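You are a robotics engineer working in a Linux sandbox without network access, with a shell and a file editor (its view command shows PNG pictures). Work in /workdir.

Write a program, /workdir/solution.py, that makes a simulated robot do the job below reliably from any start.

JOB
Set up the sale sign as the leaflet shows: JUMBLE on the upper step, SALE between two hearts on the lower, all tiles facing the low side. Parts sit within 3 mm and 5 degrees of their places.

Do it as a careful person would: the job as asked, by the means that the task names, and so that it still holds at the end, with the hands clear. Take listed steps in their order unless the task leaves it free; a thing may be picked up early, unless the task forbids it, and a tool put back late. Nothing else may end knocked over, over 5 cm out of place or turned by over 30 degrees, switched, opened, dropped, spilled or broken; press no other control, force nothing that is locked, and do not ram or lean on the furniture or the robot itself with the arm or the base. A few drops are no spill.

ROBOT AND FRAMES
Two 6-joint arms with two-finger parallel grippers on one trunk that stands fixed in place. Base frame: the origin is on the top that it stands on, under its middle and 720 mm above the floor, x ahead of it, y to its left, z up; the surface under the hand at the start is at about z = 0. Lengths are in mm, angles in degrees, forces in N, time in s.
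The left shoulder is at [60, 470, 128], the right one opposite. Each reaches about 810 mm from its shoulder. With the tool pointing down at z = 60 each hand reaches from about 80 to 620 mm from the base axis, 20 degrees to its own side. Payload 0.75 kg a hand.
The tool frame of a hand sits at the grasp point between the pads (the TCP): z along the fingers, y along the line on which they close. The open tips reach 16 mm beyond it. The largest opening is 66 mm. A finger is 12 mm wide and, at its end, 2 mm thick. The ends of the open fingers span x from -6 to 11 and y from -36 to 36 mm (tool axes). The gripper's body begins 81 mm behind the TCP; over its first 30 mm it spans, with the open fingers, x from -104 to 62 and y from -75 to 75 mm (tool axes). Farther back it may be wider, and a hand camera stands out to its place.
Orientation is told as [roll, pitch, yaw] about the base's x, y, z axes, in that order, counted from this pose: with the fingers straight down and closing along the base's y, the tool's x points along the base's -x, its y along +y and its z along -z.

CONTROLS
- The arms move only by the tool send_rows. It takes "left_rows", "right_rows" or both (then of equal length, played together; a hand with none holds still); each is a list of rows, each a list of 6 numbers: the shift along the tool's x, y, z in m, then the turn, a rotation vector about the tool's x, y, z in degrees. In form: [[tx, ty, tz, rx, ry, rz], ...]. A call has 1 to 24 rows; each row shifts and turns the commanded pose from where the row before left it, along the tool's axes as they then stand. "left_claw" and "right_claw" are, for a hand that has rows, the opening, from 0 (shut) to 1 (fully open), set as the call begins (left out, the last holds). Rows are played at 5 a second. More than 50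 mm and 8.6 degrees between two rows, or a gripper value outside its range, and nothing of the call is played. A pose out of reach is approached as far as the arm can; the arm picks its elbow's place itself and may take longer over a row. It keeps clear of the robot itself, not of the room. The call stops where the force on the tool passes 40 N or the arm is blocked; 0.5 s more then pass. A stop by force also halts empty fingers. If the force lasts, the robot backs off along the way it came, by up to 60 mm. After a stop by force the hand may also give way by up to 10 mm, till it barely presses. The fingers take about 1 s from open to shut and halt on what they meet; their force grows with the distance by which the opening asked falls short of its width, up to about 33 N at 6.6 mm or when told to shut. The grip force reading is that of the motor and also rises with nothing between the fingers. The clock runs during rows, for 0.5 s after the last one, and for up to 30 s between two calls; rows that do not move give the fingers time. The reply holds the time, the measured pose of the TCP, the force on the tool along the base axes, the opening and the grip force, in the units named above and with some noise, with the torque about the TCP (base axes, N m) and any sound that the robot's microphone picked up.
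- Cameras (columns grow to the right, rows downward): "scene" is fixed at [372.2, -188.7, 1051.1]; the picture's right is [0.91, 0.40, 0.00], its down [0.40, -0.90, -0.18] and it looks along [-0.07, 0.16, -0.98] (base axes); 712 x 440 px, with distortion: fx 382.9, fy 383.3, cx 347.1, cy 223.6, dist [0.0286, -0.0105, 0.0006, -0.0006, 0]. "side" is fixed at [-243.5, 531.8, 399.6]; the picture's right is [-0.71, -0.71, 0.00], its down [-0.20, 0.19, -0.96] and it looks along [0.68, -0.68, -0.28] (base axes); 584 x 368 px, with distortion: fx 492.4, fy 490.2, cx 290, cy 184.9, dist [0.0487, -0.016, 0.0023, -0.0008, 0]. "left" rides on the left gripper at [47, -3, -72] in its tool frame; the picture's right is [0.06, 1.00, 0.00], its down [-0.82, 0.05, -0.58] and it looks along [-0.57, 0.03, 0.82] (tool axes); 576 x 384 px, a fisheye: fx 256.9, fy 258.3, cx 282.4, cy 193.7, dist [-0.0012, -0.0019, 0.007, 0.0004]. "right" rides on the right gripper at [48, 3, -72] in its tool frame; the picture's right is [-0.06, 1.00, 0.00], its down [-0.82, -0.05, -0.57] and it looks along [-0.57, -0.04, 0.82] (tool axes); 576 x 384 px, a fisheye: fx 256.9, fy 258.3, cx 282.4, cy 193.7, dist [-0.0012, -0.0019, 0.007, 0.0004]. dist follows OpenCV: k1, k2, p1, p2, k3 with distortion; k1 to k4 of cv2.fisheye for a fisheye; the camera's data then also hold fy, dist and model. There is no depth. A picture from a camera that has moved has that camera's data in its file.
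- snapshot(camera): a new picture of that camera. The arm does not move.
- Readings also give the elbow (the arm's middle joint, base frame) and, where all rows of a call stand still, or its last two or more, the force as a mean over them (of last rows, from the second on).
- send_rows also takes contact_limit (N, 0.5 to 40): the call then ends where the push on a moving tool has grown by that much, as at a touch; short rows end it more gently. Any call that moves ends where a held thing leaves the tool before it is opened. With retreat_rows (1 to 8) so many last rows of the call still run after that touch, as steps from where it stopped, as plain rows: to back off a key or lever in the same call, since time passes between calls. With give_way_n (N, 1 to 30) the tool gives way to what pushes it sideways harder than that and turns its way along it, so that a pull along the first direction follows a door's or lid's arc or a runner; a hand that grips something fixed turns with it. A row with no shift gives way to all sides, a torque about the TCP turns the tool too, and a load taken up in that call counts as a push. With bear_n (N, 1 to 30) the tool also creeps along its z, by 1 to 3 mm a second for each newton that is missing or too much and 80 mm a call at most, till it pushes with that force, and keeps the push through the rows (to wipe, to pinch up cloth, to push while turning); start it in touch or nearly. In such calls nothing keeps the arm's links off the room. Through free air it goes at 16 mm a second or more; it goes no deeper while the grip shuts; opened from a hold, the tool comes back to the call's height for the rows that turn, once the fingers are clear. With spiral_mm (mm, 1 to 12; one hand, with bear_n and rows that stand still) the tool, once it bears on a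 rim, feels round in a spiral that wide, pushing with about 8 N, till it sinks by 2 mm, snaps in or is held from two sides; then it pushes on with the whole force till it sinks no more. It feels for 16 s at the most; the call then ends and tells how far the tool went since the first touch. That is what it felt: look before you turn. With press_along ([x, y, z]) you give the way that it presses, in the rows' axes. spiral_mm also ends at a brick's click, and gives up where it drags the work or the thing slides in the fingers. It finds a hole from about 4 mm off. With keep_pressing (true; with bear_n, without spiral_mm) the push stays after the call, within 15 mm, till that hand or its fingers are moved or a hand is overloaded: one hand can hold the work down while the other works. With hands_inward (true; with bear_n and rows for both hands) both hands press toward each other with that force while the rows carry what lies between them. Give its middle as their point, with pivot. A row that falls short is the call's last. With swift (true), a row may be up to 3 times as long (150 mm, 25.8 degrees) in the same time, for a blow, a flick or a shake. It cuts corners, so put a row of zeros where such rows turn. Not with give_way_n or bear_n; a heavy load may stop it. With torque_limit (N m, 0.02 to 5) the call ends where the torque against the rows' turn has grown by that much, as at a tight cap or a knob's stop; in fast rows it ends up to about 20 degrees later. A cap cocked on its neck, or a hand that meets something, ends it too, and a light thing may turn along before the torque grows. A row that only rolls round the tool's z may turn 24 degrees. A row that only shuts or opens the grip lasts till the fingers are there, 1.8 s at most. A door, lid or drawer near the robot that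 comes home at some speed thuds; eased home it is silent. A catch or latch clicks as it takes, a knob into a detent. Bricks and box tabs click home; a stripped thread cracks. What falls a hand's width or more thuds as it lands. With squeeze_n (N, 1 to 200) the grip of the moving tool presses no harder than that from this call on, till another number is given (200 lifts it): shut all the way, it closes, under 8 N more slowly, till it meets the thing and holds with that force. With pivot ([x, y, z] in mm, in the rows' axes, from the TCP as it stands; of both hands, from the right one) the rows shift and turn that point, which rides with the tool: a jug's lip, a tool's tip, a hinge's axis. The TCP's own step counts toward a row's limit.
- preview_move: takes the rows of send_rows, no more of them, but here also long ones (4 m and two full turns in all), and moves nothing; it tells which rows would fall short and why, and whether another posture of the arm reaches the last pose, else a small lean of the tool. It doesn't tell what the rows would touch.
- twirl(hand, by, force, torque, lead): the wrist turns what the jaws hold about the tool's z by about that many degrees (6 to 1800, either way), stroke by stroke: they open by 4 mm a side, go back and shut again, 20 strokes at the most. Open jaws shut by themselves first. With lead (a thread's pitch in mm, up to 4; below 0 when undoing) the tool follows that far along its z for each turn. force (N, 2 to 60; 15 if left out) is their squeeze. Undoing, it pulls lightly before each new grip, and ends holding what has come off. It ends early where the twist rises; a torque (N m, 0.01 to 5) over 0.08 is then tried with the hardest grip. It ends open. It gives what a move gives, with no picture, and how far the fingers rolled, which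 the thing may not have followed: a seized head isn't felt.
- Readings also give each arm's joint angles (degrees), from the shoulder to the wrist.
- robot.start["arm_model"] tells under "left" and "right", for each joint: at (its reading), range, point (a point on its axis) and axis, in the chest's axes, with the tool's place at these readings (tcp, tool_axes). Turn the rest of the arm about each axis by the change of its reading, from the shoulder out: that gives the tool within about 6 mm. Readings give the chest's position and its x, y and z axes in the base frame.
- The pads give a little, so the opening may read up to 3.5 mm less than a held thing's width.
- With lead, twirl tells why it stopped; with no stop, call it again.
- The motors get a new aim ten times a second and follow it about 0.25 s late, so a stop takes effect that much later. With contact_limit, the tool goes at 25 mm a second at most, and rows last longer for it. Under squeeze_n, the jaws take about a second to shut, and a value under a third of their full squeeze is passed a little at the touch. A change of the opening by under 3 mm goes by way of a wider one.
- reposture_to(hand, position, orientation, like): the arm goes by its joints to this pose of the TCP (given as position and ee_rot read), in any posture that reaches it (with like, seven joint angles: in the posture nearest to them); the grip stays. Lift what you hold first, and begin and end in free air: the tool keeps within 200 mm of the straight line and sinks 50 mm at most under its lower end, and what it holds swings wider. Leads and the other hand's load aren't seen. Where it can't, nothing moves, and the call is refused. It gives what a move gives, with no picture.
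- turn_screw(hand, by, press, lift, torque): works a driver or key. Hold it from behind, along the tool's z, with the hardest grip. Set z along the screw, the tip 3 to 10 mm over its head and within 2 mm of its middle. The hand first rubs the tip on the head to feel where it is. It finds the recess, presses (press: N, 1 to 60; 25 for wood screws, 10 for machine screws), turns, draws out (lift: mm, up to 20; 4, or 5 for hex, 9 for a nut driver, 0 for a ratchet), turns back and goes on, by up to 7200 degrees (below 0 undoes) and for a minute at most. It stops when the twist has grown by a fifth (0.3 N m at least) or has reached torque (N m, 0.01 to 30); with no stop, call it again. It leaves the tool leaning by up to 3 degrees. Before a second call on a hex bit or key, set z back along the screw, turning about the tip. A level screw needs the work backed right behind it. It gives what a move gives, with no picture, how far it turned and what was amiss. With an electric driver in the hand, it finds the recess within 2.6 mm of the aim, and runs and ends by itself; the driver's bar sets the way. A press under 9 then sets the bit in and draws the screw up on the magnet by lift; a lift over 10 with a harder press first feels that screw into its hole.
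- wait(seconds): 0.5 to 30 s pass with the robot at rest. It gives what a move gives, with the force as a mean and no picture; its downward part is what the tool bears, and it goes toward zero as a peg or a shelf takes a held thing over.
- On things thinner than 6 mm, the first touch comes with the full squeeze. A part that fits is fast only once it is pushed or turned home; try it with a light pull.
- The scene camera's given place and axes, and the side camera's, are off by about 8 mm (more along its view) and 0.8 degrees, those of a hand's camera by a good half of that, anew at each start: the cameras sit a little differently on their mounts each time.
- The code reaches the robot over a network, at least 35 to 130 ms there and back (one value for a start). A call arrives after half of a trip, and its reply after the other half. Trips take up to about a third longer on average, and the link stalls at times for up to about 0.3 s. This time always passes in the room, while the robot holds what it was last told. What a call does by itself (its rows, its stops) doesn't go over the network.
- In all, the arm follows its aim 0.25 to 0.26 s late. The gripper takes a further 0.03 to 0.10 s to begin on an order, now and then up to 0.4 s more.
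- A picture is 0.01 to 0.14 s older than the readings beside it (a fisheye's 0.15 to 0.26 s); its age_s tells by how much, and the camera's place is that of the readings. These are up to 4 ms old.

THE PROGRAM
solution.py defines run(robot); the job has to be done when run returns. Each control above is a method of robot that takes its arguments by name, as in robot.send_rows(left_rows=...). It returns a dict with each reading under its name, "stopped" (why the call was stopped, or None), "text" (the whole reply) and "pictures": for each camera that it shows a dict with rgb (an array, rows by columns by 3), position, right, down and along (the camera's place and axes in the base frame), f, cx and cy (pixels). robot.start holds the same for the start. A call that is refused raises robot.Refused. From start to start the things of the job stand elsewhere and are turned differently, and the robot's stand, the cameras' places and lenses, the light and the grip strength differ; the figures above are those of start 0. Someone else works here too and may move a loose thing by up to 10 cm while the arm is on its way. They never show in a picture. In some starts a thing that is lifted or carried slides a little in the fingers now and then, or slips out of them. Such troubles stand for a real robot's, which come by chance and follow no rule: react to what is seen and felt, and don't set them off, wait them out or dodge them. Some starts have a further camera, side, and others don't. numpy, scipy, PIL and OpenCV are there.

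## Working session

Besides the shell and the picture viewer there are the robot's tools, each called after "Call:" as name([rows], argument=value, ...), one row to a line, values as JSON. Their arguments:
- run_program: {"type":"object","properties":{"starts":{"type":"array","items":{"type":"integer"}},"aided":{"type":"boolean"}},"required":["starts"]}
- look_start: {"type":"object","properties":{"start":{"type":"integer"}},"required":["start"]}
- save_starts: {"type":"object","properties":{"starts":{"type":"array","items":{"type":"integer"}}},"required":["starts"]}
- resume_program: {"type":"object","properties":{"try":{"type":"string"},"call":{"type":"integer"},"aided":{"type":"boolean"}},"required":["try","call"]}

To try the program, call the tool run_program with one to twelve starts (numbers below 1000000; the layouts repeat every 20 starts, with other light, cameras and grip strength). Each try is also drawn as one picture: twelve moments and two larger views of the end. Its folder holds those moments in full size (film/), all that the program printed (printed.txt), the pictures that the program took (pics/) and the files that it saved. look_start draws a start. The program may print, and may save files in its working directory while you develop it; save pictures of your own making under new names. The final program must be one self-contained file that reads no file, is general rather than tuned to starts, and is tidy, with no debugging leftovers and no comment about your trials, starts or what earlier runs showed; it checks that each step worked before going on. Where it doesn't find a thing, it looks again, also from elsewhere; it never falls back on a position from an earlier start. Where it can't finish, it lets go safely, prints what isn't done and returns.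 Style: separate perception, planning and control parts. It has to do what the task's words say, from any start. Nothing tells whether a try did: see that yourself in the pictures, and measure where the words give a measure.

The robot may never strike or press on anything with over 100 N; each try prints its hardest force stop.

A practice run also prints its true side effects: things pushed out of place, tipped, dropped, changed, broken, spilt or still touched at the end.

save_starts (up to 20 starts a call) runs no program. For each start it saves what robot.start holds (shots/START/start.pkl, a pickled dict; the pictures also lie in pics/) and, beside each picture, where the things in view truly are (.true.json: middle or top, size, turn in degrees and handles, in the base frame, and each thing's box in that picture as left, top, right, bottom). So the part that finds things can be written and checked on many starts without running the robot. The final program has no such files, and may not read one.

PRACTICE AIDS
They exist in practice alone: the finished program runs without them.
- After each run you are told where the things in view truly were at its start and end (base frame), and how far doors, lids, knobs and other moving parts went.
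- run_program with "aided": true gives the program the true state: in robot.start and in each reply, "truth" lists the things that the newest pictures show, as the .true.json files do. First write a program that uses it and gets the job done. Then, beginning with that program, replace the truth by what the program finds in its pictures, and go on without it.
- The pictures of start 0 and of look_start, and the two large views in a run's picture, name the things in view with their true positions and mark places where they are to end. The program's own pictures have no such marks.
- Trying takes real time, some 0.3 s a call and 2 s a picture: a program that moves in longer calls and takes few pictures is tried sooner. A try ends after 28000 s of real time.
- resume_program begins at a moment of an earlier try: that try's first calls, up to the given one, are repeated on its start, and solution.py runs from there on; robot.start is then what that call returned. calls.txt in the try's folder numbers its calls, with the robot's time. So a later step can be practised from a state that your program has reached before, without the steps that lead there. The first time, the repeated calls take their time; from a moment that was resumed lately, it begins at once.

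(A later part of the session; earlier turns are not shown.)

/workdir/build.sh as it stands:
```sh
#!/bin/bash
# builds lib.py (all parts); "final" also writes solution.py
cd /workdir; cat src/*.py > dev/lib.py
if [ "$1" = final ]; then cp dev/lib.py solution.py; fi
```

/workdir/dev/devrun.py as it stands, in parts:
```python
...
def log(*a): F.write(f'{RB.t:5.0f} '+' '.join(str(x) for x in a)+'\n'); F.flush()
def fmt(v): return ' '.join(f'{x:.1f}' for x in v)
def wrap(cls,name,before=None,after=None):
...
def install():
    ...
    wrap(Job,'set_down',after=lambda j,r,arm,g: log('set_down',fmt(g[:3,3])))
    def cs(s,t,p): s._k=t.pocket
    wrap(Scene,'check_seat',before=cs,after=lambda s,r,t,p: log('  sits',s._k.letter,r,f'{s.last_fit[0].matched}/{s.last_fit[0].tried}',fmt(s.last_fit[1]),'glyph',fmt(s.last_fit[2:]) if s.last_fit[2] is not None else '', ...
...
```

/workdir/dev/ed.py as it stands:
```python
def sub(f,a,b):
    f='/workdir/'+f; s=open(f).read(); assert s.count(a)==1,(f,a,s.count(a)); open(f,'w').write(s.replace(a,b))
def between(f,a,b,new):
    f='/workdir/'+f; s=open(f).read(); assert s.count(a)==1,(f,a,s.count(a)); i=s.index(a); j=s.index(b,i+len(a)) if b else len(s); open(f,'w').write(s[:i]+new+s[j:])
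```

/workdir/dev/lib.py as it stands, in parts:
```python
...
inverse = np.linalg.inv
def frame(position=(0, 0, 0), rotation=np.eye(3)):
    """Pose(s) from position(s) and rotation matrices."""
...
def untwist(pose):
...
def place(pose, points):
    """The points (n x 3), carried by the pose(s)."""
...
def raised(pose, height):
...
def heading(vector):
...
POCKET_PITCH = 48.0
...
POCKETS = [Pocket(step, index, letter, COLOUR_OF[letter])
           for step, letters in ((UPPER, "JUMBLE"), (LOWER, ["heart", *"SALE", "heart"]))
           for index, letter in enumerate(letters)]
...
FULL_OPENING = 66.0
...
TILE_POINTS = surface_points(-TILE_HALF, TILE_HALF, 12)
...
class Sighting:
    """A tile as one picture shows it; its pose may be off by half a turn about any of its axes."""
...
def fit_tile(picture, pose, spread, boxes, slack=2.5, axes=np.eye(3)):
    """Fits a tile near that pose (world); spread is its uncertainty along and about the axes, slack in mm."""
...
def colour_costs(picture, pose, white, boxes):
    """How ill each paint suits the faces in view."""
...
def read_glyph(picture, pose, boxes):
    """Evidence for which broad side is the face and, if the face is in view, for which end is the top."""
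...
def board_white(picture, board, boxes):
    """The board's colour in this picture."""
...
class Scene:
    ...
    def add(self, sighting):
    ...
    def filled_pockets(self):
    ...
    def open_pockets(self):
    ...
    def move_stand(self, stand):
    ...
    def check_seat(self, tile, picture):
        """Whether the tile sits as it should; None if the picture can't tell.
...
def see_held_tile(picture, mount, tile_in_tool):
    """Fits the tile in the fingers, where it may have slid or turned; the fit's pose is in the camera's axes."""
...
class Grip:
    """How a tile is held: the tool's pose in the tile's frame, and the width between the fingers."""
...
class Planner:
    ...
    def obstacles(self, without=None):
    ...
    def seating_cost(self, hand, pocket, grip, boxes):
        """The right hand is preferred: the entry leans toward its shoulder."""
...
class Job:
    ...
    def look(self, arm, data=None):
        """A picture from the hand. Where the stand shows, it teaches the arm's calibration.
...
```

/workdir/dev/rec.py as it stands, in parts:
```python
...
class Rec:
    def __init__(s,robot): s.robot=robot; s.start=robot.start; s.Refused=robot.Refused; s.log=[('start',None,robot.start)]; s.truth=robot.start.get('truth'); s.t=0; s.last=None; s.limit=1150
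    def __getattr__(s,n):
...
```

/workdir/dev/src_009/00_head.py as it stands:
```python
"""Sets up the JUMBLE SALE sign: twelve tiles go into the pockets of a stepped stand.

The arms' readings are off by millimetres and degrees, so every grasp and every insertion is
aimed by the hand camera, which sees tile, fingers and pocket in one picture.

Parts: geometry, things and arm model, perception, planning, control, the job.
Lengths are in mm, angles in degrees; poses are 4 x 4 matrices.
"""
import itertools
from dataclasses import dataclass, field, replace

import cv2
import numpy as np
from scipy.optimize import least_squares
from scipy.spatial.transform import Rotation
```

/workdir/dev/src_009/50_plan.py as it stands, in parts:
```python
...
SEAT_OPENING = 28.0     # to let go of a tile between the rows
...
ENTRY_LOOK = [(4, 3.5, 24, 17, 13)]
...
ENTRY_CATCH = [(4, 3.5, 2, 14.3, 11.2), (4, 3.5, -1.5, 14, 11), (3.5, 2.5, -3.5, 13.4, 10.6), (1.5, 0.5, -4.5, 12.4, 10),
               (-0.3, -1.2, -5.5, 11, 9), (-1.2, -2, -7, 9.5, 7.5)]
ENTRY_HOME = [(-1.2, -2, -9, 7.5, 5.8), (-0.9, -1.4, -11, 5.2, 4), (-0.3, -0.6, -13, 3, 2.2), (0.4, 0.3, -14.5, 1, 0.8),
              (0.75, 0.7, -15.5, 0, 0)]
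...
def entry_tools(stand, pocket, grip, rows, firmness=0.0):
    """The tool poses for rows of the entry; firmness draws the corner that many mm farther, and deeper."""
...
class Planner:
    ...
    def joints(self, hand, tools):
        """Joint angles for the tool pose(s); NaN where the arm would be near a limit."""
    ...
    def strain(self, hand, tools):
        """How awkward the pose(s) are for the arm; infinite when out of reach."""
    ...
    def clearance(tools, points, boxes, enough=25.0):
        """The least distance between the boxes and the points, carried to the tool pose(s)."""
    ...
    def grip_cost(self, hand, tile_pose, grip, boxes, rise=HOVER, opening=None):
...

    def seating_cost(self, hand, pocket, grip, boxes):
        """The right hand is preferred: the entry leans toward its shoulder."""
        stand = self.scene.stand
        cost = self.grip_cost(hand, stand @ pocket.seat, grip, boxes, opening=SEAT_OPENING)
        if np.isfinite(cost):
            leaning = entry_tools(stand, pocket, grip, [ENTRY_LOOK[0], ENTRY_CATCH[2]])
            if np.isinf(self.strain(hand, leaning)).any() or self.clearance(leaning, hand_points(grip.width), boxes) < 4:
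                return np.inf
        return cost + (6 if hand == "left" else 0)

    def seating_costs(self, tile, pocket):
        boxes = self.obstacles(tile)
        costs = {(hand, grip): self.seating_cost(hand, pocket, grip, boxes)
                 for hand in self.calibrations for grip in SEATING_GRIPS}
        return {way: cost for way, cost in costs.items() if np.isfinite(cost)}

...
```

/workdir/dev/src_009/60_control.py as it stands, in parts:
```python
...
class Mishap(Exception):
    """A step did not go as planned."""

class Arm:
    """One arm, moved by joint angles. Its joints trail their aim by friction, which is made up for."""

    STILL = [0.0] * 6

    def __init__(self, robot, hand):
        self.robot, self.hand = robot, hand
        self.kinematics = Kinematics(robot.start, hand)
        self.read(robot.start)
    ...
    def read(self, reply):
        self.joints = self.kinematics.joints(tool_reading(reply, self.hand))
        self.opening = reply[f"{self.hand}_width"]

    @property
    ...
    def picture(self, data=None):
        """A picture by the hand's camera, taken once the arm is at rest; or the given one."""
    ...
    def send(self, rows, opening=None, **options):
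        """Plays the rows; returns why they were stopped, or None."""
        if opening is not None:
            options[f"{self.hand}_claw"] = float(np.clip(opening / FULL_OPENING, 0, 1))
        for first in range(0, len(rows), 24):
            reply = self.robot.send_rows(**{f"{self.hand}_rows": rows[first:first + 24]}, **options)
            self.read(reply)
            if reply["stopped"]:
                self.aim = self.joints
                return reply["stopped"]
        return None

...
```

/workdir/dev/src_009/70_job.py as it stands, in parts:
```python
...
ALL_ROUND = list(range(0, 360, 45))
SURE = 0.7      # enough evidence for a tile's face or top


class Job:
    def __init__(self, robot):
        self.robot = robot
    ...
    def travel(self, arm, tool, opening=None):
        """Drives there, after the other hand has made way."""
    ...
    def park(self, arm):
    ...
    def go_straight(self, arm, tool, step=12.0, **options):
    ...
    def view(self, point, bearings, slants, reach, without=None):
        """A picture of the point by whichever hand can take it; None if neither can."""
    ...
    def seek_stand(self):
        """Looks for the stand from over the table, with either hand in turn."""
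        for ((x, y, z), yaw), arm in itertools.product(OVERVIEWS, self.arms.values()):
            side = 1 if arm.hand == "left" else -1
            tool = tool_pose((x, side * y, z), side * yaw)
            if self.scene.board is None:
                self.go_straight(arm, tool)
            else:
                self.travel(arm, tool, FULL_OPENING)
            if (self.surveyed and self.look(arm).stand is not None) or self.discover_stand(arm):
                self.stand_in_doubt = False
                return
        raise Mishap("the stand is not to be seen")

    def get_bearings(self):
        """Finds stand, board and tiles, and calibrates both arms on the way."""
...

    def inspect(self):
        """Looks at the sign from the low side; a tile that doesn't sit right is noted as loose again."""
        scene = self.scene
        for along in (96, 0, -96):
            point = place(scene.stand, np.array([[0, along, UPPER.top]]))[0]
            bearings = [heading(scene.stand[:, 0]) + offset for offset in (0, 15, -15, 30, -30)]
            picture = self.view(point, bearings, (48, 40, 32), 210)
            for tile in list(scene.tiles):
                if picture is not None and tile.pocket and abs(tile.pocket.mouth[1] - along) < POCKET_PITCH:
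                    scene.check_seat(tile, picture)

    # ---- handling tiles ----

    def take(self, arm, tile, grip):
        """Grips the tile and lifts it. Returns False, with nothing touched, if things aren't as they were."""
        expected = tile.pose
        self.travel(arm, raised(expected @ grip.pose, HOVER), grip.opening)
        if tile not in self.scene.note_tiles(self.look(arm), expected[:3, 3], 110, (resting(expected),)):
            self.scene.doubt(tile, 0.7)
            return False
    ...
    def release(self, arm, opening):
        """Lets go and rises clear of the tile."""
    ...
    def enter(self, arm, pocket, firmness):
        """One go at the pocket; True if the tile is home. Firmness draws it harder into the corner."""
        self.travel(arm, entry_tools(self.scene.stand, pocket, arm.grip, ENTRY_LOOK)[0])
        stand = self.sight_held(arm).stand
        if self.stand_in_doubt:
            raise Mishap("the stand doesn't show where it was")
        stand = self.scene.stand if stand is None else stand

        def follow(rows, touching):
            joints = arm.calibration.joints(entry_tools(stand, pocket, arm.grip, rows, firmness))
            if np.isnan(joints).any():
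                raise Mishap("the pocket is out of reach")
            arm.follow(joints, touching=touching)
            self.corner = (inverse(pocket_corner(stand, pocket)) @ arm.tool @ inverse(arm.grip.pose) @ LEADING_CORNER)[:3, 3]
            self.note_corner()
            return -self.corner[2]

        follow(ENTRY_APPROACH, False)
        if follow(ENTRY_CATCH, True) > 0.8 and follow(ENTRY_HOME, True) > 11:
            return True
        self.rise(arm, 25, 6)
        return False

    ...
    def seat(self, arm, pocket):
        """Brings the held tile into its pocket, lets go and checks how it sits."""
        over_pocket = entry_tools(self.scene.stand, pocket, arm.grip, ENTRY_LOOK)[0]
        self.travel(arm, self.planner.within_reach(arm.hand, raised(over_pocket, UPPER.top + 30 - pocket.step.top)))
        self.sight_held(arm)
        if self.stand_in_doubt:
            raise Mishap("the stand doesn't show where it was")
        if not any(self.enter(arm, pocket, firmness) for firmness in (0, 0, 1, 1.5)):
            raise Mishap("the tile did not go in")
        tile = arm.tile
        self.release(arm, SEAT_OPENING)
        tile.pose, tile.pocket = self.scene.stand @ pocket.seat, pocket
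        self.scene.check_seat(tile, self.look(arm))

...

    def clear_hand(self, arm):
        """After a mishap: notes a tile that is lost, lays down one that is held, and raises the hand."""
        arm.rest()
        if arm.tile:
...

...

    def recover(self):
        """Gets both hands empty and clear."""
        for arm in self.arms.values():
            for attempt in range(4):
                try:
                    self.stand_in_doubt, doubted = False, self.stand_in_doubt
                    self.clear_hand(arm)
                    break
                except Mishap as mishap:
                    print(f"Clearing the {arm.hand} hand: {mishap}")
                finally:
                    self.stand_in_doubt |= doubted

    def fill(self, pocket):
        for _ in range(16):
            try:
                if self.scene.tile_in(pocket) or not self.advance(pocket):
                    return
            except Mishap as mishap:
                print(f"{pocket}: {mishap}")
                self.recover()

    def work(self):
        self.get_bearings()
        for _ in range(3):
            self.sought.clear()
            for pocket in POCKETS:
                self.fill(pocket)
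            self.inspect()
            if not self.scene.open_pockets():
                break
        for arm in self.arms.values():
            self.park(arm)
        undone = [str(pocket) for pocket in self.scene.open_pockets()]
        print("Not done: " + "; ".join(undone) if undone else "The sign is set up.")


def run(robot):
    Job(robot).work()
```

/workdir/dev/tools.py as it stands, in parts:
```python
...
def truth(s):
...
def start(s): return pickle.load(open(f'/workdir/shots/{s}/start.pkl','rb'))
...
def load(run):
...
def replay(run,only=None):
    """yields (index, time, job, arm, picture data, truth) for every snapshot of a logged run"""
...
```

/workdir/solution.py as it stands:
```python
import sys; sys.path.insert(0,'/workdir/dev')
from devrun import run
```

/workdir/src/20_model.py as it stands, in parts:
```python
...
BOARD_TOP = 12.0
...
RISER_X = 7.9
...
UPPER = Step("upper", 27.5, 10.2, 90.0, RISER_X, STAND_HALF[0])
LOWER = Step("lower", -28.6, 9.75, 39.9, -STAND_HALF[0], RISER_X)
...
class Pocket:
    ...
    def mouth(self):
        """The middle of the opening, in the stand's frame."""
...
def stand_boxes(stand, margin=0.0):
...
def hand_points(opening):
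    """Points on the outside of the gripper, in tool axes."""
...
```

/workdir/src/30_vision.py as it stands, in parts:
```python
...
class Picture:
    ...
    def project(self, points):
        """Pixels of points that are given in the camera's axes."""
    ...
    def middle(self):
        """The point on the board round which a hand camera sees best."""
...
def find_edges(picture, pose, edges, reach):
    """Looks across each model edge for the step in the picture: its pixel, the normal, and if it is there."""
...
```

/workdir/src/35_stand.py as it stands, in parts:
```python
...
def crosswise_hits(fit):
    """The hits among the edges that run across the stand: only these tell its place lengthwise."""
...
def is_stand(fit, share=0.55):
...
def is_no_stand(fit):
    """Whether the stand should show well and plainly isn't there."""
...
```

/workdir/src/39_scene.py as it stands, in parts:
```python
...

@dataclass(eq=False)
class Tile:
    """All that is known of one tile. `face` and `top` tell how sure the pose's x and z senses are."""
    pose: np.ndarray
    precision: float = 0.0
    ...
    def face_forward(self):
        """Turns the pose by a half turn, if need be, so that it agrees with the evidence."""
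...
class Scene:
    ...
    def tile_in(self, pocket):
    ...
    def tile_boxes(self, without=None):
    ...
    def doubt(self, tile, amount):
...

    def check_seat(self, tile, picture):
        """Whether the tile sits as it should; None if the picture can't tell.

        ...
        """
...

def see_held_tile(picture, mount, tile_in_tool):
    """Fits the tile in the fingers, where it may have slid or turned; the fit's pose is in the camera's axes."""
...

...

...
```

View /workdir/m1.png

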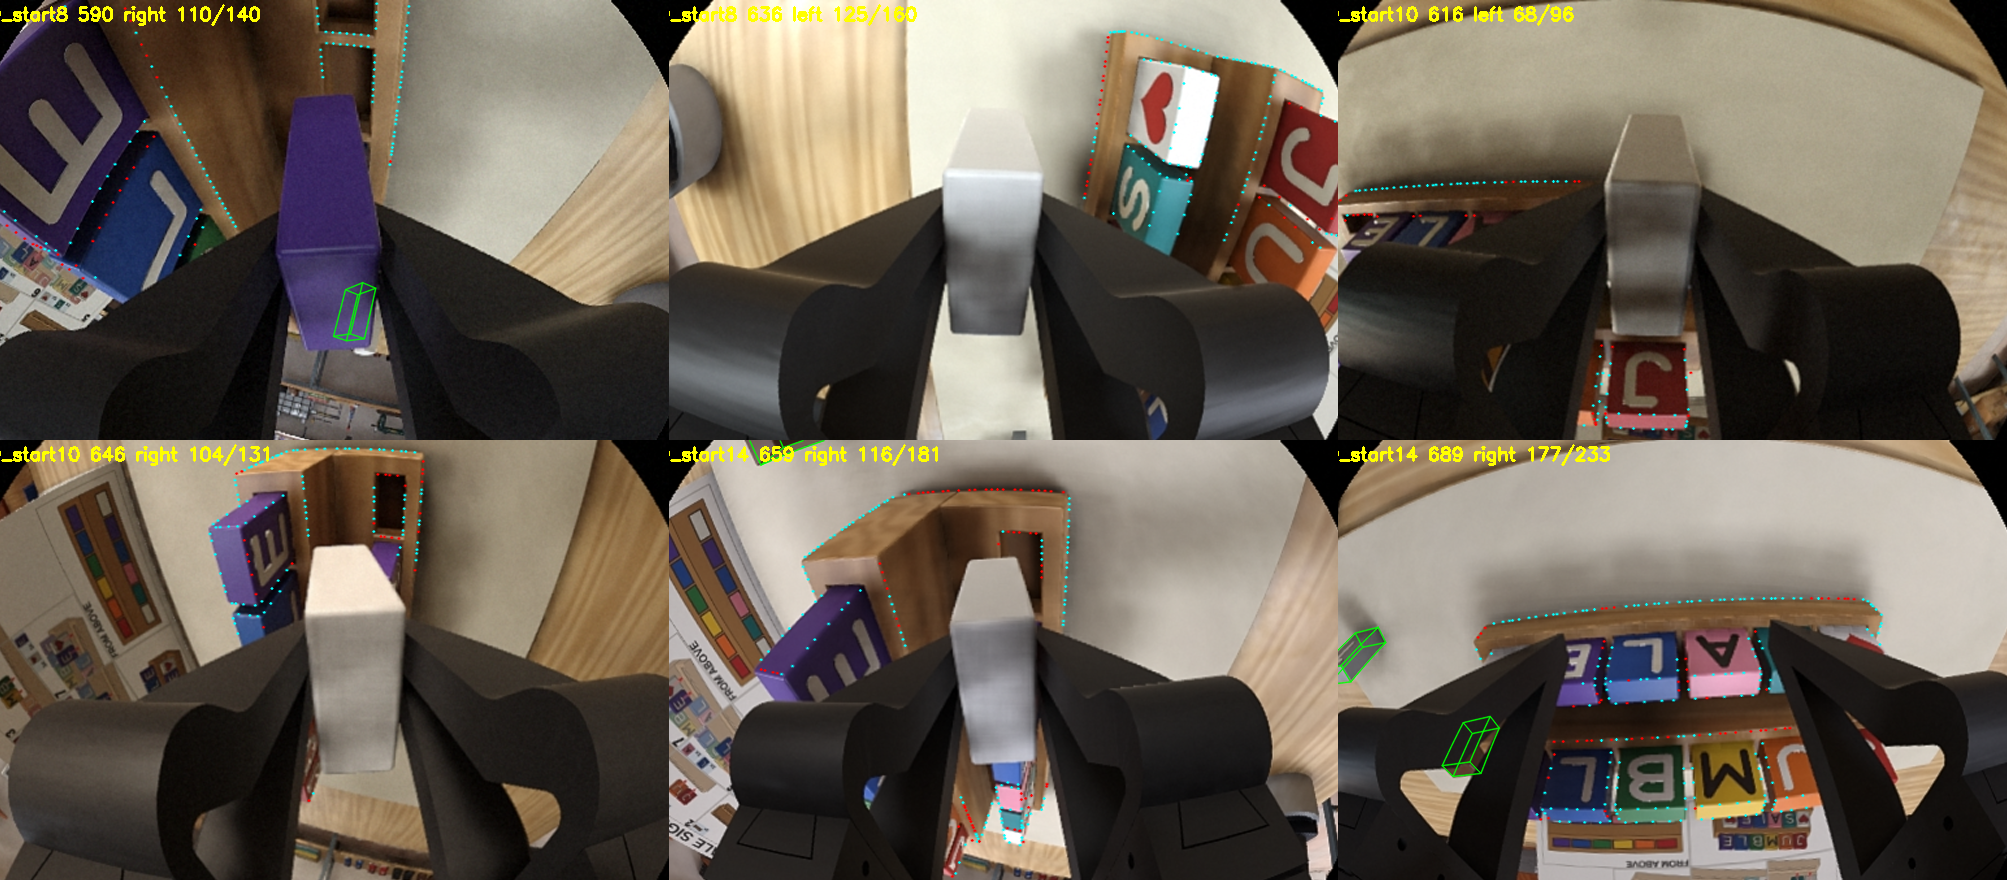

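```bash
cd /workdir/dev && cat > t5.py <<'EOF'
# signed residual (mm, + = picture edge lies inward) per class of stand edge
from tools import *
from collections import defaultdict
R=defaultdict(list)
for run in sys.argv[1:]:
    st0=None
    for n,t,j,arm,d,tr in replay(run,lambda n,t:n>3 and t<600 and n%2==0):
        if j.surveyed:
            st0=j.scene.stand if st0 is None else st0; j.scene.move_stand(st0)
        p=j.look(arm,d); f=p.last_fit
        if not is_stand(f): continue
        e=f.edges; tg,nr,found=find_edges(p,f.pose,e,2.5); P=place(f.pose,e.points); gap=((tg-p.project(P))*nr).sum(1)*np.linalg.norm(P,axis=1)/p.focal[0]
        for pt,tn,iw,b,g,ok,h in zip(e.points,e.tangents,e.inward,e.brighter,gap,found,f.hits):
            ax='xyz'[np.abs(tn).argmax()]
            wood=np.isclose(np.linalg.norm(iw),1)
            if not wood: k=('tile',ax,tuple(iw.round().astype(int)))
            elif b: k=('rim',ax,round(pt[2]),tuple(iw.round().astype(int)),round(pt[0]) if ax=='y' else '')
            else: k=('sil',ax,round(pt[0]) if ax!='x' else '',round(pt[2]) if ax!='z' else '',np.sign(pt[1]) if ax!='y' else '')
            R[k].append((g if ok else np.nan,h))
for k in sorted(R,key=str):
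    a=np.array(R[k],float)
    if len(a)>100: print(str(k).replace('np.int64','').replace('np.float64',''),len(a),f'hit {a[:,1].mean():.2f} med {np.nanmedian(a[:,0]):.2f} mad {np.nanmedian(abs(a[:,0]-np.nanmedian(a[:,0]))):.2f}')
EOF
time python t5.py 009_start8 009_start10 009_start14 009_start17
```

```text
('rim', 'x', 40, ((0), (-1), (0)), '') 964 hit 0.94 med -0.03 mad 0.24
('rim', 'x', 40, ((0), (1), (0)), '') 1134 hit 0.91 med -0.18 mad 0.21
('rim', 'x', 90, ((0), (-1), (0)), '') 379 hit 0.94 med -0.13 mad 0.19
('rim', 'x', 90, ((0), (1), (0)), '') 424 hit 0.93 med -0.13 mad 0.17
('rim', 'y', 40, ((-1), (0), (0)), -38) 1985 hit 0.92 med 0.18 mad 0.28
('rim', 'y', 40, ((1), (0), (0)), -19) 1878 hit 0.92 med -0.21 mad 0.24
('rim', 'y', 90, ((-1), (0), (0)), 17) 862 hit 0.87 med -0.11 mad 0.23
('rim', 'y', 90, ((1), (0), (0)), 38) 699 hit 0.94 med -0.04 mad 0.19
('rim', 'y', 90, ((1), (0), (0)), 8) 2448 hit 0.74 med 0.03 mad 0.16
('sil', 'x', '', 12, (-1.0)) 167 hit 0.71 med 0.29 mad 0.45
('sil', 'x', '', 12, (1.0)) 149 hit 0.68 med 0.68 mad 0.48
('sil', 'x', '', 40, (-1.0)) 117 hit 0.93 med 0.10 mad 0.21
('sil', 'x', '', 40, (1.0)) 376 hit 0.88 med 0.04 mad 0.20
('sil', 'x', '', 90, (1.0)) 131 hit 0.96 med -0.14 mad 0.19
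('sil', 'y', -47, 12, '') 1369 hit 0.64 med 0.55 mad 0.55
('sil', 'y', -47, 40, '') 1496 hit 0.95 med 0.10 mad 0.16
('sil', 'y', 47, 12, '') 130 hit 0.94 med 0.22 mad 0.24
('sil', 'y', 47, 90, '') 1471 hit 0.91 med 0.06 mad 0.16
('sil', 'z', 47, '', (-1.0)) 144 hit 0.97 med 0.12 mad 0.13
('sil', 'z', 8, '', (1.0)) 288 hit 0.91 med -0.01 mad 0.18
('tile', 'x', ((0), (-1), (-1))) 525 hit 0.85 med -0.19 mad 0.19
('tile', 'x', ((0), (1), (-1))) 517 hit 0.81 med 0.04 mad 0.17
('tile', 'y', ((-1), (0), (-1))) 812 hit 0.91 med -0.05 mad 0.14
('tile', 'y', ((1), (0), (-1))) 719 hit 0.65 med 0.06 mad 0.34
('tile', 'z', ((-1), (1), (0))) 201 hit 0.76 med 0.18 mad 0.14
('tile', 'z', ((1), (-1), (0))) 361 hit 0.73 med -0.07 mad 0.22
('tile', 'z', ((1), (1), (0))) 523 hit 0.66 med 0.05 mad 0.27
real	0m16.115s
user	0m15.449s
sys	0m0.327s
```

```bash
cd /workdir && PYTHONPATH=dev python - <<'EOF'
from ed import *
between('src/20_model.py','STAND_SECTION =','def stand_boxes','''STAND_FOOT = BOARD_TOP + 1.6      # where its sides seem to end
STAND_SECTION = np.array([(x, 0, z) for x, z in (
    (LOWER.from_x, STAND_FOOT), (LOWER.from_x, LOWER.top), (RISER_X, LOWER.top), (RISER_X, UPPER.top),
    (UPPER.to_x, UPPER.top), (UPPER.to_x, STAND_FOOT))])


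''')
EOF
./build.sh; cd dev; python t5.py 009_start8 009_start10 009_start14 009_start17 009_start5 009_start18 | grep -v tile
```

```text
('rim', 'x', 40, ((0), (-1), (0)), '') 1442 hit 0.93 med 0.00 mad 0.24
('rim', 'x', 40, ((0), (1), (0)), '') 1704 hit 0.88 med -0.19 mad 0.22
('rim', 'x', 90, ((0), (-1), (0)), '') 544 hit 0.96 med -0.13 mad 0.19
('rim', 'x', 90, ((0), (1), (0)), '') 628 hit 0.90 med -0.14 mad 0.18
('rim', 'y', 40, ((-1), (0), (0)), -38) 2990 hit 0.92 med 0.21 mad 0.24
('rim', 'y', 40, ((1), (0), (0)), -19) 2828 hit 0.91 med -0.22 mad 0.26
('rim', 'y', 90, ((-1), (0), (0)), 17) 1264 hit 0.88 med -0.08 mad 0.22
('rim', 'y', 90, ((1), (0), (0)), 38) 1039 hit 0.91 med -0.07 mad 0.23
('rim', 'y', 90, ((1), (0), (0)), 8) 3726 hit 0.72 med 0.03 mad 0.16
('sil', 'x', '', 14, (-1.0)) 245 hit 0.78 med 0.25 mad 0.35
('sil', 'x', '', 14, (1.0)) 281 hit 0.80 med 0.32 mad 0.22
('sil', 'x', '', 40, (-1.0)) 173 hit 0.91 med 0.08 mad 0.26
('sil', 'x', '', 40, (1.0)) 547 hit 0.89 med 0.07 mad 0.22
('sil', 'x', '', 90, (1.0)) 191 hit 0.94 med -0.12 mad 0.14
('sil', 'y', -47, 14, '') 2067 hit 0.71 med 0.45 mad 0.42
('sil', 'y', -47, 40, '') 2289 hit 0.94 med 0.13 mad 0.17
('sil', 'y', 47, 14, '') 130 hit 0.95 med 0.10 mad 0.22
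('sil', 'y', 47, 90, '') 2254 hit 0.92 med 0.03 mad 0.15
('sil', 'z', -47, '', (1.0)) 133 hit 0.94 med 0.26 mad 0.21
('sil', 'z', 47, '', (-1.0)) 199 hit 0.95 med 0.14 mad 0.13
('sil', 'z', 47, '', (1.0)) 174 hit 0.98 med -0.09 mad 0.08
('sil', 'z', 8, '', (-1.0)) 118 hit 0.87 med -0.14 mad 0.26
('sil', 'z', 8, '', (1.0)) 419 hit 0.91 med 0.03 mad 0.18
```

```bash
cd /workdir/dev && cat > t6.py <<'EOF'
# sequential replay with carried calibration and stand: drift, shares, seat checks
from tools import *
for run in sys.argv[1:]:
    cal=None; rows=[]; seats=[]; t0=time.time()
    for n,t,j,arm,d,tr in replay(run,lambda n,t:t<(712 if run=='009_start8' else 740)):
        if j.scene.stand is None: continue
        if cal is None:
            if not all(np.allclose(a.calibration.anchor,j.scene.stand) or True for a in j.arms.values()): continue
            cal={h:a.calibration for h,a in j.arms.items()}; stand=st0=j.scene.stand
            for c in cal.values(): c.anchor=stand
        for h,a in j.arms.items(): a.calibration=cal[h]
        j.scene.move_stand(stand); p=j.look(arm,d); stand=j.scene.stand; f=p.last_fit
        cw=crosswise_hits(f)
        rows.append((t,f.matched,f.tried,is_stand(f),is_no_stand(f),*untwist(inverse(st0)@stand)[[0,1,5]],cw.mean() if len(cw) else 1))
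        if len(j.scene.filled_pockets())>=8 and arm.tile is None and arm.opening>60:
            for x in list(j.scene.tiles):
                if x.pocket and abs((inverse(stand)@frame(p.middle()))[1,3]-x.pocket.mouth[1])<75:
                    k=x.pocket; r=j.scene.check_seat(x,p); lf=j.scene.last_fit; seats.append((r is True,r is None,lf[0].share,*lf[1]))
    a=np.array(rows,float); big=a[:,2]>60; s=np.array(seats,float)
    print(run,len(a),f'{(time.time()-t0)/len(a):.2f}s; not stand {(~a[big,3].astype(bool)).sum()} no_stand {a[:,4].sum()} share pct',np.percentile(a[big,1]/a[big,2],[0,5,50]),'max drift',np.abs(a[:,5:8]).max(0),'end',a[-1,5:8])
    print('   seats',len(s),'ok',s[:,0].sum(),'none',s[:,1].sum(),'share',np.percentile(s[:,2],[0,50]),'max',np.abs(s[:,3:]).max(0),flush=True)
    for r in a[big&(a[:,3]==0)]: print('     ',r)
EOF
(python t6.py 009_start8 009_start10 009_start14 > /tmp/a.txt & python t6.py 009_start17 009_start5 009_start18 > /tmp/b.txt; wait); cat /tmp/a.txt /tmp/b.txt
```

```text
009_start8 76 0.12s; not stand 0 no_stand 0.0 share pct [0.64 0.69 0.84] max drift [1.11 0.94 0.33] end [ 0.32  0.45 -0.09]
   seats 16 ok 15.0 none 1.0 share [0.   0.96] max [1.05 0.79 1.98 0.51 3.2  1.48]
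009_start10 73 0.12s; not stand 1 no_stand 0.0 share pct [0.64 0.72 0.83] max drift [1.03 1.49 0.38] end [0.4  0.37 0.07]
   seats 14 ok 14.0 none 0.0 share [0.77 0.95] max [0.78 0.76 1.4  1.11 3.45 1.23]
      [468.6   71.   109.     0.     0.    -0.11   0.29   0.28   0.33]
009_start14 73 0.13s; not stand 0 no_stand 0.0 share pct [0.62 0.7  0.86] max drift [0.54 0.79 0.27] end [0.46 0.58 0.06]
   seats 16 ok 15.0 none 1.0 share [0.86 0.96] max [0.88 0.82 2.12 1.14 3.55 1.8 ]
009_start17 75 0.12s; not stand 1 no_stand 0.0 share pct [0.52 0.62 0.83] max drift [0.66 1.16 0.28] end [0.66 0.25 0.01]
   seats 16 ok 16.0 none 0.0 share [0.82 0.96] max [1.05 1.04 2.25 0.83 3.74 1.23]
      [468.6   60.   115.     0.     0.    -0.23   0.36  -0.05   0.89]
009_start5 73 0.12s; not stand 1 no_stand 0.0 share pct [0.56 0.65 0.84] max drift [0.67 0.85 0.38] end [0.08 0.16 0.16]
   seats 16 ok 16.0 none 0.0 share [0.89 0.96] max [0.72 0.71 1.76 1.11 2.97 1.66]
      [566.9   82.   140.     0.     0.    -0.02   0.45   0.38   0.48]
009_start18 73 0.12s; not stand 1 no_stand 0.0 share pct [0.66 0.68 0.83] max drift [0.87 1.01 0.46] end [-0.1   0.55  0.24]
   seats 16 ok 14.0 none 2.0 share [0.8  0.96] max [0.58 0.57 1.5  1.25 3.4  1.18]
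      [510.5   99.   150.     0.     0.    -0.12   0.6    0.43   0.45]
```

```bash
cd /workdir/dev && cat > t7.py <<'EOF'
# jumps in the truth that the grippers don't explain
from tools import *
for run in sys.argv[1:]:
    L=load(run); known=[]; t=0; out=[]; trail=[]
    for name,kw,r in L:
        if not r: continue
        t=r.get('t',t)
        for h in('left','right'):
            if f'{h}_position' in r and r[f'{h}_width']<45: trail.append((t,np.array(r[f'{h}_position'])))
        for th in r.get('truth') or []:
            c=np.array(th['centre']); same=[k for k in known if k[0]==th['name']]
            near=min(same,key=lambda k:np.linalg.norm(k[1]-c)) if same else None
            if near is not None and np.linalg.norm(near[1]-c)<4: near[1]=c; near[2]=t; continue
            held=any(np.linalg.norm(p-c)<55 for tt,p in trail[-12:])
            if near is not None and not held and t>45: out.append(f"{t:.0f} {th['name'][:8]} {c} from {near[1]} (seen {near[2]:.0f})")
            known.append([th['name'],c,t])
    print(run,len(out),*out[:8],sep='\n   ')
EOF
python t7.py 009_start5 009_start8 009_start10 009_start14 009_start17 009_start18 008_start0 008_start1 008_start2 008_start3 008_start4 008_start11 | cut -c1-120
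```

```text
009_start5
   0
009_start8
   0
009_start10
   0
009_start14
   0
009_start17
   0
009_start18
   0
008_start0
   1
   260 red lett [335.   3. 106.] from [338.   6. 106.] (seen 258)
008_start1
   0
008_start2
   0
008_start3
   0
008_start4
   0
008_start11
   6
   1604 blue let [ 399. -233.  106.] from [ 393. -236.  106.] (seen 1603)
   1604 purple l [ 342. -238.   56.] from [ 337. -239.   56.] (seen 1603)
   1604 heart ti [ 347. -285.   56.] from [ 339. -287.   56.] (seen 1603)
   1604 pink let [ 336. -142.   56.] from [ 332. -143.   56.] (seen 1603)
   1604 blue let [ 340. -190.   56.] from [ 335. -191.   56.] (seen 1603)
   1604 stepped  [ 366. -164.   51.] from [ 362. -166.   51.] (seen 1603)
```

```bash
cd /workdir/dev && cat > t8.py <<'EOF'
from tools import *
for run in sys.argv[1:]:
    L=load(run); T0=truth(int(run.split('start')[1])); t=0; out=set()
    for name,kw,r in L:
        if not r: continue
        t=r.get('t',t)
        if t>58: break
        for th in r.get('truth') or []:
            d=min([np.linalg.norm(np.subtract(th['centre'],o['centre'])) for o in T0 if o['name']==th['name']] or [99])
            if d>3: out.add((th['name'],tuple(th['centre'])))
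    sounds=[(round(r['t']),r['text'][-200:]) for n,k,r in L if r and 'text' in r and ('sound' in r['text'].lower() or 'thud' in r['text'].lower())]
    print(run,out,len(sounds),sounds[:2])
EOF
python t8.py 009_start5 009_start8 009_start10 009_start14 009_start17 009_start18 008_start0 008_start1 008_start2 008_start3 008_start4 008_start11 | cut -c1-400; for s in 5 8 10 14 17 18; do grep held ../runs/009_start$s/out.txt | awk '{ if ($3>2.5||$3<-2.5||$4>4||$4<-3||$5>3||$5<-3) printf "%s(%s %s %s) ",$1,$3,$4,$5}'; echo; done
```

```text
009_start5 {('sale sign leaflet', (701.0, -67.0, 133.0))} 0 []
009_start8 {('sale sign leaflet', (695.0, -99.0, 133.0))} 0 []
009_start10 {('sale sign leaflet', (697.0, -76.0, 133.0))} 0 []
009_start14 {('sale sign leaflet', (640.0, -110.0, 133.0))} 0 []
009_start17 {('sale sign leaflet', (693.0, -107.0, 133.0))} 0 []
009_start18 {('sale sign leaflet', (691.0, -104.0, 133.0))} 0 []
008_start0 {('grey letter tile', (260.0, -415.0, 42.0))} 0 []
008_start1 {('grey letter tile', (260.0, -415.0, 42.0))} 0 []
008_start2 {('sale sign leaflet', (690.0, -160.0, 133.0))} 0 []
008_start3 set() 0 []
008_start4 set() 0 []
008_start11 {('sale sign leaflet', (690.0, -160.0, 133.0))} 0 []
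68(3.0 3.7 -1.9) 
130(-3.1 -7.3 -1.2) 160(-0.4 -3.6 -2.6) 296(1.7 -9.2 -1.8) 389(-0.2 -7.2 -2.2) 606(-1.5 -4.2 -1.5) 797(3.6 -9.6 8.8) 803(-0.1 0.4 -3.3) 814(3.1 10.5 -25.4) 1104(1.2 -7.9 1.1) 
138(-1.6 -3.7 0.1) 513(-0.8 4.5 0.0) 
258(0.7 -3.4 -1.0) 370(0.4 -6.1 0.3) 438(0.6 -5.9 -1.7) 

74(-0.0 -9.2 -9.4) 138(-1.6 -6.5 -0.9) 306(2.8 -6.7 -5.7) 
```

```bash
cd /workdir && PYTHONPATH=dev python - <<'EOF'
from ed import *
sub('src/60_control.py','''class Arm:''','''class GiveUp(Exception):
    """The job cannot go on."""


class Arm:''')
sub('src/60_control.py','''        self.opening = reply[f"{self.hand}_width"]
''','''        self.opening, self.time = reply[f"{self.hand}_width"], reply["t"]
''')
sub('src/60_control.py','''            reply = self.robot.send_rows(**{f"{self.hand}_rows": rows[first:first + 24]}, **options)
''','''            try:
                reply = self.robot.send_rows(**{f"{self.hand}_rows": rows[first:first + 24]}, **options)
            except self.robot.Refused as refusal:
                raise GiveUp(f"the robot refused a move: {refusal}") from refusal
''')
sub('src/70_job.py','''        raise Mishap("the stand is not to be seen")''','''        raise GiveUp("the stand is not to be seen")''')
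between('src/70_job.py','''            if self.scene.board is None:
                self.go_straight''','''            if (self.surveyed and''','''            try:
                self.go_straight(arm, tool) if self.scene.board is None else self.travel(arm, tool, FULL_OPENING)
            except Mishap:
                continue
''')
sub('src/70_job.py','''        stand = self.scene.stand if stand is None else stand
''','''        if np.isinf(self.planner.seating_cost(arm.hand, pocket, arm.grip, self.planner.obstacles(arm.tile))):
            raise Mishap("the tile has slid too far in the fingers")
        stand = self.scene.stand if stand is None else stand
''')
EOF
python - <<'EOF'
import pickle
s=pickle.load(open('/workdir/shots/0/start.pkl','rb')); print(s.keys())
L=pickle.load(open('/workdir/runs/009_start5/log.pkl','rb'))
for n,k,r in L:
    if n=='send_rows': print(r['text']); break
EOF
./build.sh; cd dev; cat > t9.py <<'EOF'
# would the in-hand seating check have fired in logged runs?
from tools import *
for run in sys.argv[1:]:
    out=[]
    for n,t,j,arm,d,tr in replay(run,lambda n,t:t<690):
        if arm.tile is None or arm.hand=='left': continue
        k=j.scene.open_pockets()[0]; j.robot.wait=None
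        f=see_held_tile(arm.picture(d),arm.calibration.mount,inverse(arm.grip.pose)); g=Grip(inverse(arm.calibration.mount@f.pose),arm.grip.width)
        out.append(round(float(j.planner.seating_cost('right',k,g,j.planner.obstacles(arm.tile))),1))
    print(run,out)
EOF
python t9.py 009_start8 009_start18 009_start14
```

```text
dict_keys(['stopped', 'text', 't', 'left_position', 'left_ee_rot', 'left_contact_force', 'left_wrist_torque', 'left_width', 'left_grasp_force', 'left_joint angles', 'left_elbow', 'right_position', 'right_ee_rot', 'right_contact_force', 'right_wrist_torque', 'right_width', 'right_grasp_force', 'right_joint angles', 'right_elbow', 'chest position', 'chest axes', 'pictures', 'arm_model'])
t: 8.9
left_position: [314.0, 164.1, 296.4]
left_ee_rot: [0.6, 0.5, -0.1]
left_contact_force: [0.1, 0.1, -0.9]
left_wrist_torque: [-0.16, 0.0, -0.01]
left_width: 66.0
left_grasp_force: 0.1
left_joint angles: [50.3, 10.3, 0.0, 63.5, 0.0, 107.0, 50.1]
left_elbow: [132.0, 383.8, 413.1]
right_position: [322.2, -474.5, 228.3]
right_ee_rot: [0.5, -1.5, 0.4]
right_contact_force: [10.2, 0.4, 5.6]
right_wrist_torque: [0.12, 0.35, 0.02]
right_width: 66.0
right_grasp_force: 0.0
right_joint angles: [-1.4, -19.3, 0.0, 109.9, 0.6, 88.0, -1.9]
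right_elbow: [17.2, -469.1, 431.0]
right joints allow a turn about the tool's z of: [170.0, -170.0]
chest position: [0.0, 0.1, 128.1]
chest axes: [[1.0, 0.0, 0.0], [0.0, 1.0, 0.0], [0.0, 0.0, 1.0]]
009_start8 [2.8, 2.8, 0.8, 0.8, 0.1, 0.1, 0.0, 0.0, 0.0, 0.0, 0.0, 0.0, 1.4, 1.4, 2.0, 2.0, 2.4, 2.4, 2.4, 2.4, 3.2, 3.2, 2.7, 2.3, 2.4]
009_start18 [1.9, 1.9, 0.9, 0.9, 0.1, 0.1, 0.0, 0.0, 0.0, 0.0, 0.0, 0.0, 2.7, 2.7, 1.7, 1.6, 2.5, 2.5, 1.0, 1.1, 3.2, 3.3, 1.7, 1.7]
009_start14 [0.7, 0.7, 0.1, 0.1, 0.0, 0.0, 0.0, 0.0, 0.0, 0.0, 0.0, 0.0, 2.6, 2.7, 2.3, 2.4, 2.5, 2.6, 2.5, 2.5, 6.4, inf, 2.6, 2.6]
```

```bash
cd /workdir && PYTHONPATH=dev python - <<'EOF'
from ed import *
between('src/50_plan.py','''    def seating_cost(self''','''    def seating_costs''','''    def room_to_enter(self, hand, pocket, grip, boxes):
        """The hand's clearance while it brings a tile into the pocket; negative if it can't get there."""
        tools = entry_tools(self.scene.stand, pocket, grip, [ENTRY_LOOK[0], ENTRY_CATCH[2], ENTRY_HOME[-1]])
        if np.isnan(self.calibrations[hand].joints(tools)).any():
            return -np.inf
        return self.clearance(tools, hand_points(grip.width), boxes)

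    def seating_cost(self, hand, pocket, grip, boxes):
        """The right hand is preferred: the entry leans toward its shoulder."""
        stand = self.scene.stand
        cost = self.grip_cost(hand, stand @ pocket.seat, grip, boxes, opening=SEAT_OPENING)
        leaning = entry_tools(stand, pocket, grip, [ENTRY_LOOK[0], ENTRY_CATCH[2]])
        if np.isinf(cost + self.strain(hand, leaning).max()) or self.room_to_enter(hand, pocket, grip, boxes) < 4:
            return np.inf
        return cost + (6 if hand == "left" else 0)

''')
sub('src/70_job.py','''        if np.isinf(self.planner.seating_cost(arm.hand, pocket, arm.grip, self.planner.obstacles(arm.tile))):''','''        if self.planner.room_to_enter(arm.hand, pocket, arm.grip, self.planner.obstacles(arm.tile)) < -1:''')
sub('src/70_job.py','''            if np.isnan(joints).any():
                raise Mishap("the pocket is out of reach")
''','''            if np.isnan(joints).any():
                raise Mishap("the pocket is out of reach")
''')
sub('dev/t9.py','seating_cost','room_to_enter')
EOF
./build.sh; cd dev; python t9.py 009_start8 009_start18 009_start14
```

```text
009_start8 [11.8, 11.8, 18.7, 18.7, 16.6, 16.6, 10.0, 10.0, 10.6, 10.6, 11.4, 11.4, 11.8, 11.8, 10.2, 10.2, 10.6, 10.6, 8.8, 8.8, 6.5, 7.2, 10.4, 10.8, 10.7]
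009_start18 [15.0, 15.0, 17.4, 17.6, 13.4, 13.5, 10.0, 10.2, 10.8, 10.8, 10.7, 10.8, 8.4, 8.6, 10.9, 10.9, 10.3, 10.2, 11.5, 11.6, 6.1, 5.9, 11.1, 11.0]
009_start14 [11.9, 12.0, 13.5, 13.5, 11.8, 12.0, 11.0, 11.0, 14.6, 14.7, 10.3, 10.3, 10.8, 10.6, 10.7, 10.7, 9.6, 9.5, 10.6, 10.6, 0.9, -0.0, 10.0, 10.1]
```

```bash
cd /workdir && PYTHONPATH=dev python - <<'EOF'
from ed import *
sub('src/70_job.py','self.planner.obstacles(arm.tile)) < -1:','self.planner.obstacles(arm.tile)) < -3:')
between('src/39_scene.py','''    def check_seat(self''','''def see_held_tile''','''    def see_seated(self, tile, picture):
        """The tile in its pocket as the picture shows it, in the frame of its seat; None if it doesn't show."""
        seat = (self.stand if picture.stand is None else picture.stand) @ tile.pocket.seat
        boxes = [*self.tile_boxes(tile), *stand_boxes(self.stand, -1.5)]
        fit = fit_tile(picture, seat, (1.5, 1.5, 3, 3, 3, 2), boxes)
        if fit.share < 0.7:
            fits = [fit_tile(picture, raised(seat, height), (2, 2, 3, 6, 6, 3), boxes) for height in (5, 10, 14)]
            fit = max([fit, *fits], key=lambda other: other.share + 0.1 * (other is fit))
        costs = colour_costs(picture, fit.pose, board_white(picture, self.board, boxes), boxes)
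        if fit.tried < 25 or fit.share < 0.6 or costs is None or costs[tile.colour] > min(costs.values()) + 2:
            return None
        return Sighting(inverse(seat) @ fit.pose, fit.share, 0.0, costs, *read_glyph(picture, fit.pose, boxes))

    def unseat(self, tile, sighting):
        """Notes a tile as loose again: as it was seen in the frame of its seat, else as gone."""
        tile.pocket = None
        if sighting is None:
            self.doubt(tile, 2)
        else:
            tile.pose, tile.precision = tile.pose @ sighting.pose, 0.0
            tile.face, tile.top = (evidence if evidence < -SURE else 2.0 for evidence in (sighting.face, sighting.top))
            tile.face_forward()


def sits_well(sighting):
    shift, lean = np.linalg.norm(untwist(sighting.pose).reshape(2, 3), axis=1)
    return shift < 3 and lean < 5 and min(sighting.face, sighting.top) > -SURE


''')
sub('src/39_scene.py','''

@dataclass(eq=False)
class Tile:''','''SURE = 0.7      # enough evidence for a tile's face or top


@dataclass(eq=False)
class Tile:''')
sub('src/70_job.py','''SURE = 0.7      # enough evidence for a tile's face or top
''','''TIME_ALLOWED = 4500.0       # seconds
''')
between('src/70_job.py','''    def inspect(self):''','''    # ---- handling tiles''','''    def view_sign(self, point, offsets, slants, reach):
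        """A picture of a point of the stand's frame, from the low side."""
        stand = self.scene.stand
        return self.view(place(stand, point[None])[0], np.add(offsets, heading(stand[:, 0])), slants, reach)

    def check_seat(self, tile, picture):
        """Unless the picture or one of three more shows the tile well seated, it counts as loose again."""
        sighting = picture and self.scene.see_seated(tile, picture)
        for offsets, slants in (((0, 15, -15), (45, 35)), ((30, 50, -50), (35, 25)), ((-30, -60, 70), (25, 15))):
            if sighting and sits_well(sighting):
                return
            picture = self.view_sign(tile.pocket.seat[:3, 3] + [0, 0, 10], offsets, slants, 180)
            if self.stand_in_doubt:
                raise Mishap("the stand doesn't show where it was")
            sighting = (picture and self.scene.see_seated(tile, picture)) or sighting
        if not (sighting and sits_well(sighting)):
            print(f"{tile.pocket} doesn't sit right")
            self.scene.unseat(tile, sighting)

    def inspect(self):
        """Looks over the whole sign, two pockets of each step at a time."""
        if self.stand_in_doubt:
            self.seek_stand()
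        for along in (96, 0, -96):
            picture = self.view_sign(np.array([0, along, UPPER.top]), (0, 15, -15, 30, -30), (48, 40, 32), 210)
            for pocket in self.scene.filled_pockets():
                if abs(pocket.mouth[1] - along) < POCKET_PITCH:
                    self.check_seat(self.scene.tile_in(pocket), picture)
        return True

''')
sub('src/70_job.py','''        self.scene.check_seat(tile, self.look(arm))''','''        self.check_seat(tile, self.look(arm))''')
between('src/70_job.py','''    def recover(self):''',None,'''    def recover(self):
        """Gets both hands empty and clear."""
        for arm in self.arms.values():
            for _ in range(4):
                try:
                    self.stand_in_doubt, doubted = False, self.stand_in_doubt
                    self.clear_hand(arm)
                    break
                except Mishap as mishap:
                    print(f"Clearing the {arm.hand} hand: {mishap}")
                finally:
                    self.stand_in_doubt |= doubted
            if arm.tile:
                self.let_go(arm)

    def attempt(self, step, *arguments):
        """The step's result; None after a mishap, which leaves both hands empty and clear."""
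        if max(arm.time for arm in self.arms.values()) > TIME_ALLOWED:
            raise GiveUp("it takes too long")
        try:
            return step(*arguments)
        except Mishap as mishap:
            print(f"Mishap: {mishap}")
            self.recover()
            return None

    def fill(self, pocket):
        for _ in range(20):
            if self.scene.tile_in(pocket) or self.attempt(self.advance, pocket) is False:
                return

    def set_up_sign(self):
        self.get_bearings()
        for _ in range(4):
            self.sought.clear()
            for pocket in POCKETS:
                self.fill(pocket)
            if self.attempt(self.inspect) and not self.scene.open_pockets():
                return
        raise GiveUp("the tries are used up")

    def withdraw(self):
        for arm in self.arms.values():
            try:
                if arm.tile:
                    self.let_go(arm)
                if self.scene.board is not None:
                    self.park(arm)
            except (Mishap, GiveUp) as trouble:
                print(f"The {arm.hand} hand stays where it is: {trouble}")

    def work(self):
        try:
            self.set_up_sign()
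            print("The sign is set up.")
        except (Mishap, GiveUp) as trouble:
            undone = [str(pocket) for pocket in self.scene.open_pockets()]
            print(f"Giving up, since {trouble}. Not done: {'; '.join(undone) or 'the last check'}.")
        self.withdraw()


def run(robot):
    Job(robot).work()
''')
sub('src/70_job.py','''    def clear_hand(self, arm):''','''    def let_go(self, arm):
        """The last resort: lowers the held tile onto whatever is known to lie below it, and lets go."""
        tile, boxes = arm.tile, self.planner.obstacles(arm.tile)
        points = np.vstack([hand_points(arm.opening), place(inverse(arm.grip.pose), TILE_POINTS)])
        depth = place(arm.tool, points)[:, 2].min() - BOARD_TOP
        depth = next((down for down in np.arange(4, depth, 2)
                      if self.planner.clearance(raised(arm.tool, -down), points, boxes) < 0), depth)
        with suppress(Mishap):
            self.go_straight(arm, raised(arm.tool, -depth), 6, touching=True)
        with suppress(Mishap):
            self.release(arm, arm.grip.opening)
        self.scene.doubt(tile, 2)

    def clear_hand(self, arm):''')
sub('src/00_head.py','import itertools\n','import itertools\nfrom contextlib import suppress\n')
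between('dev/devrun.py','''    def cs(s,t,p)''','def run(robot','''    wrap(Scene,'see_seated',after=lambda s,r,t,p: log('  sits',t.pocket.letter,r and sits_well(r),r and f'{r.quality:.2f} {fmt(untwist(r.pose))} glyph {r.face:.1f} {r.top:.1f}',f'stand {p.last_fit.matched}/{p.last_fit.tried}'))
''')
sub('dev/t6.py','''r=j.scene.check_seat(x,p); lf=j.scene.last_fit; seats.append((r is True,r is None,lf[0].share,*lf[1]))''','''r=j.scene.see_seated(x,p); seats.append((bool(r and sits_well(r)),r is None,r.quality if r else 1,*(untwist(r.pose) if r else np.zeros(6))))''')
sub('dev/t6.py','''        if len(j.scene.filled_pockets())>=8 and arm.tile is None and arm.opening>60:''','''        if arm.tile is None and 20<arm.opening<30:
            x=j.scene.tile_in(j.scene.filled_pockets()[-1]); r=j.scene.see_seated(x,p); seats.append((bool(r and sits_well(r)),r is None,r.quality if r else 1,*(untwist(r.pose) if r else np.zeros(6))))
        if len(j.scene.filled_pockets())>=8 and arm.tile is None and arm.opening>60:''')
sub('dev/t6.py','<75','<50')
EOF
./build.sh; cd dev; (python t6.py 009_start8 009_start10 009_start14 > /tmp/a.txt & python t6.py 009_start17 009_start5 009_start18 > /tmp/b.txt; wait); cat /tmp/a.txt /tmp/b.txt | grep seats
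```

```text
   seats 24 ok 24.0 none 0.0 share [0.76 0.94] max [1.02 1.44 2.05 1.36 3.23 0.95]
   seats 24 ok 24.0 none 0.0 share [0.84 0.94] max [0.82 1.24 1.42 1.95 3.44 0.9 ]
   seats 24 ok 24.0 none 0.0 share [0.76 0.94] max [1.19 0.99 2.32 1.19 3.6  1.12]
   seats 24 ok 24.0 none 0.0 share [0.81 0.94] max [1.   1.25 2.05 1.77 3.78 0.82]
   seats 24 ok 24.0 none 0.0 share [0.84 0.95] max [0.88 1.08 1.74 2.14 3.03 1.25]
   seats 24 ok 24.0 none 0.0 share [0.84 0.95] max [0.78 1.53 1.79 3.38 3.44 1.14]
```

```bash
cd /workdir && sed -i 's/s.limit=1150/s.limit=1200/' dev/rec.py; df -h /workdir | tail -1; du -sh runs
```

```text
/dev/vda        252G  4.3G   77G   6% /
2.7G	runs
```

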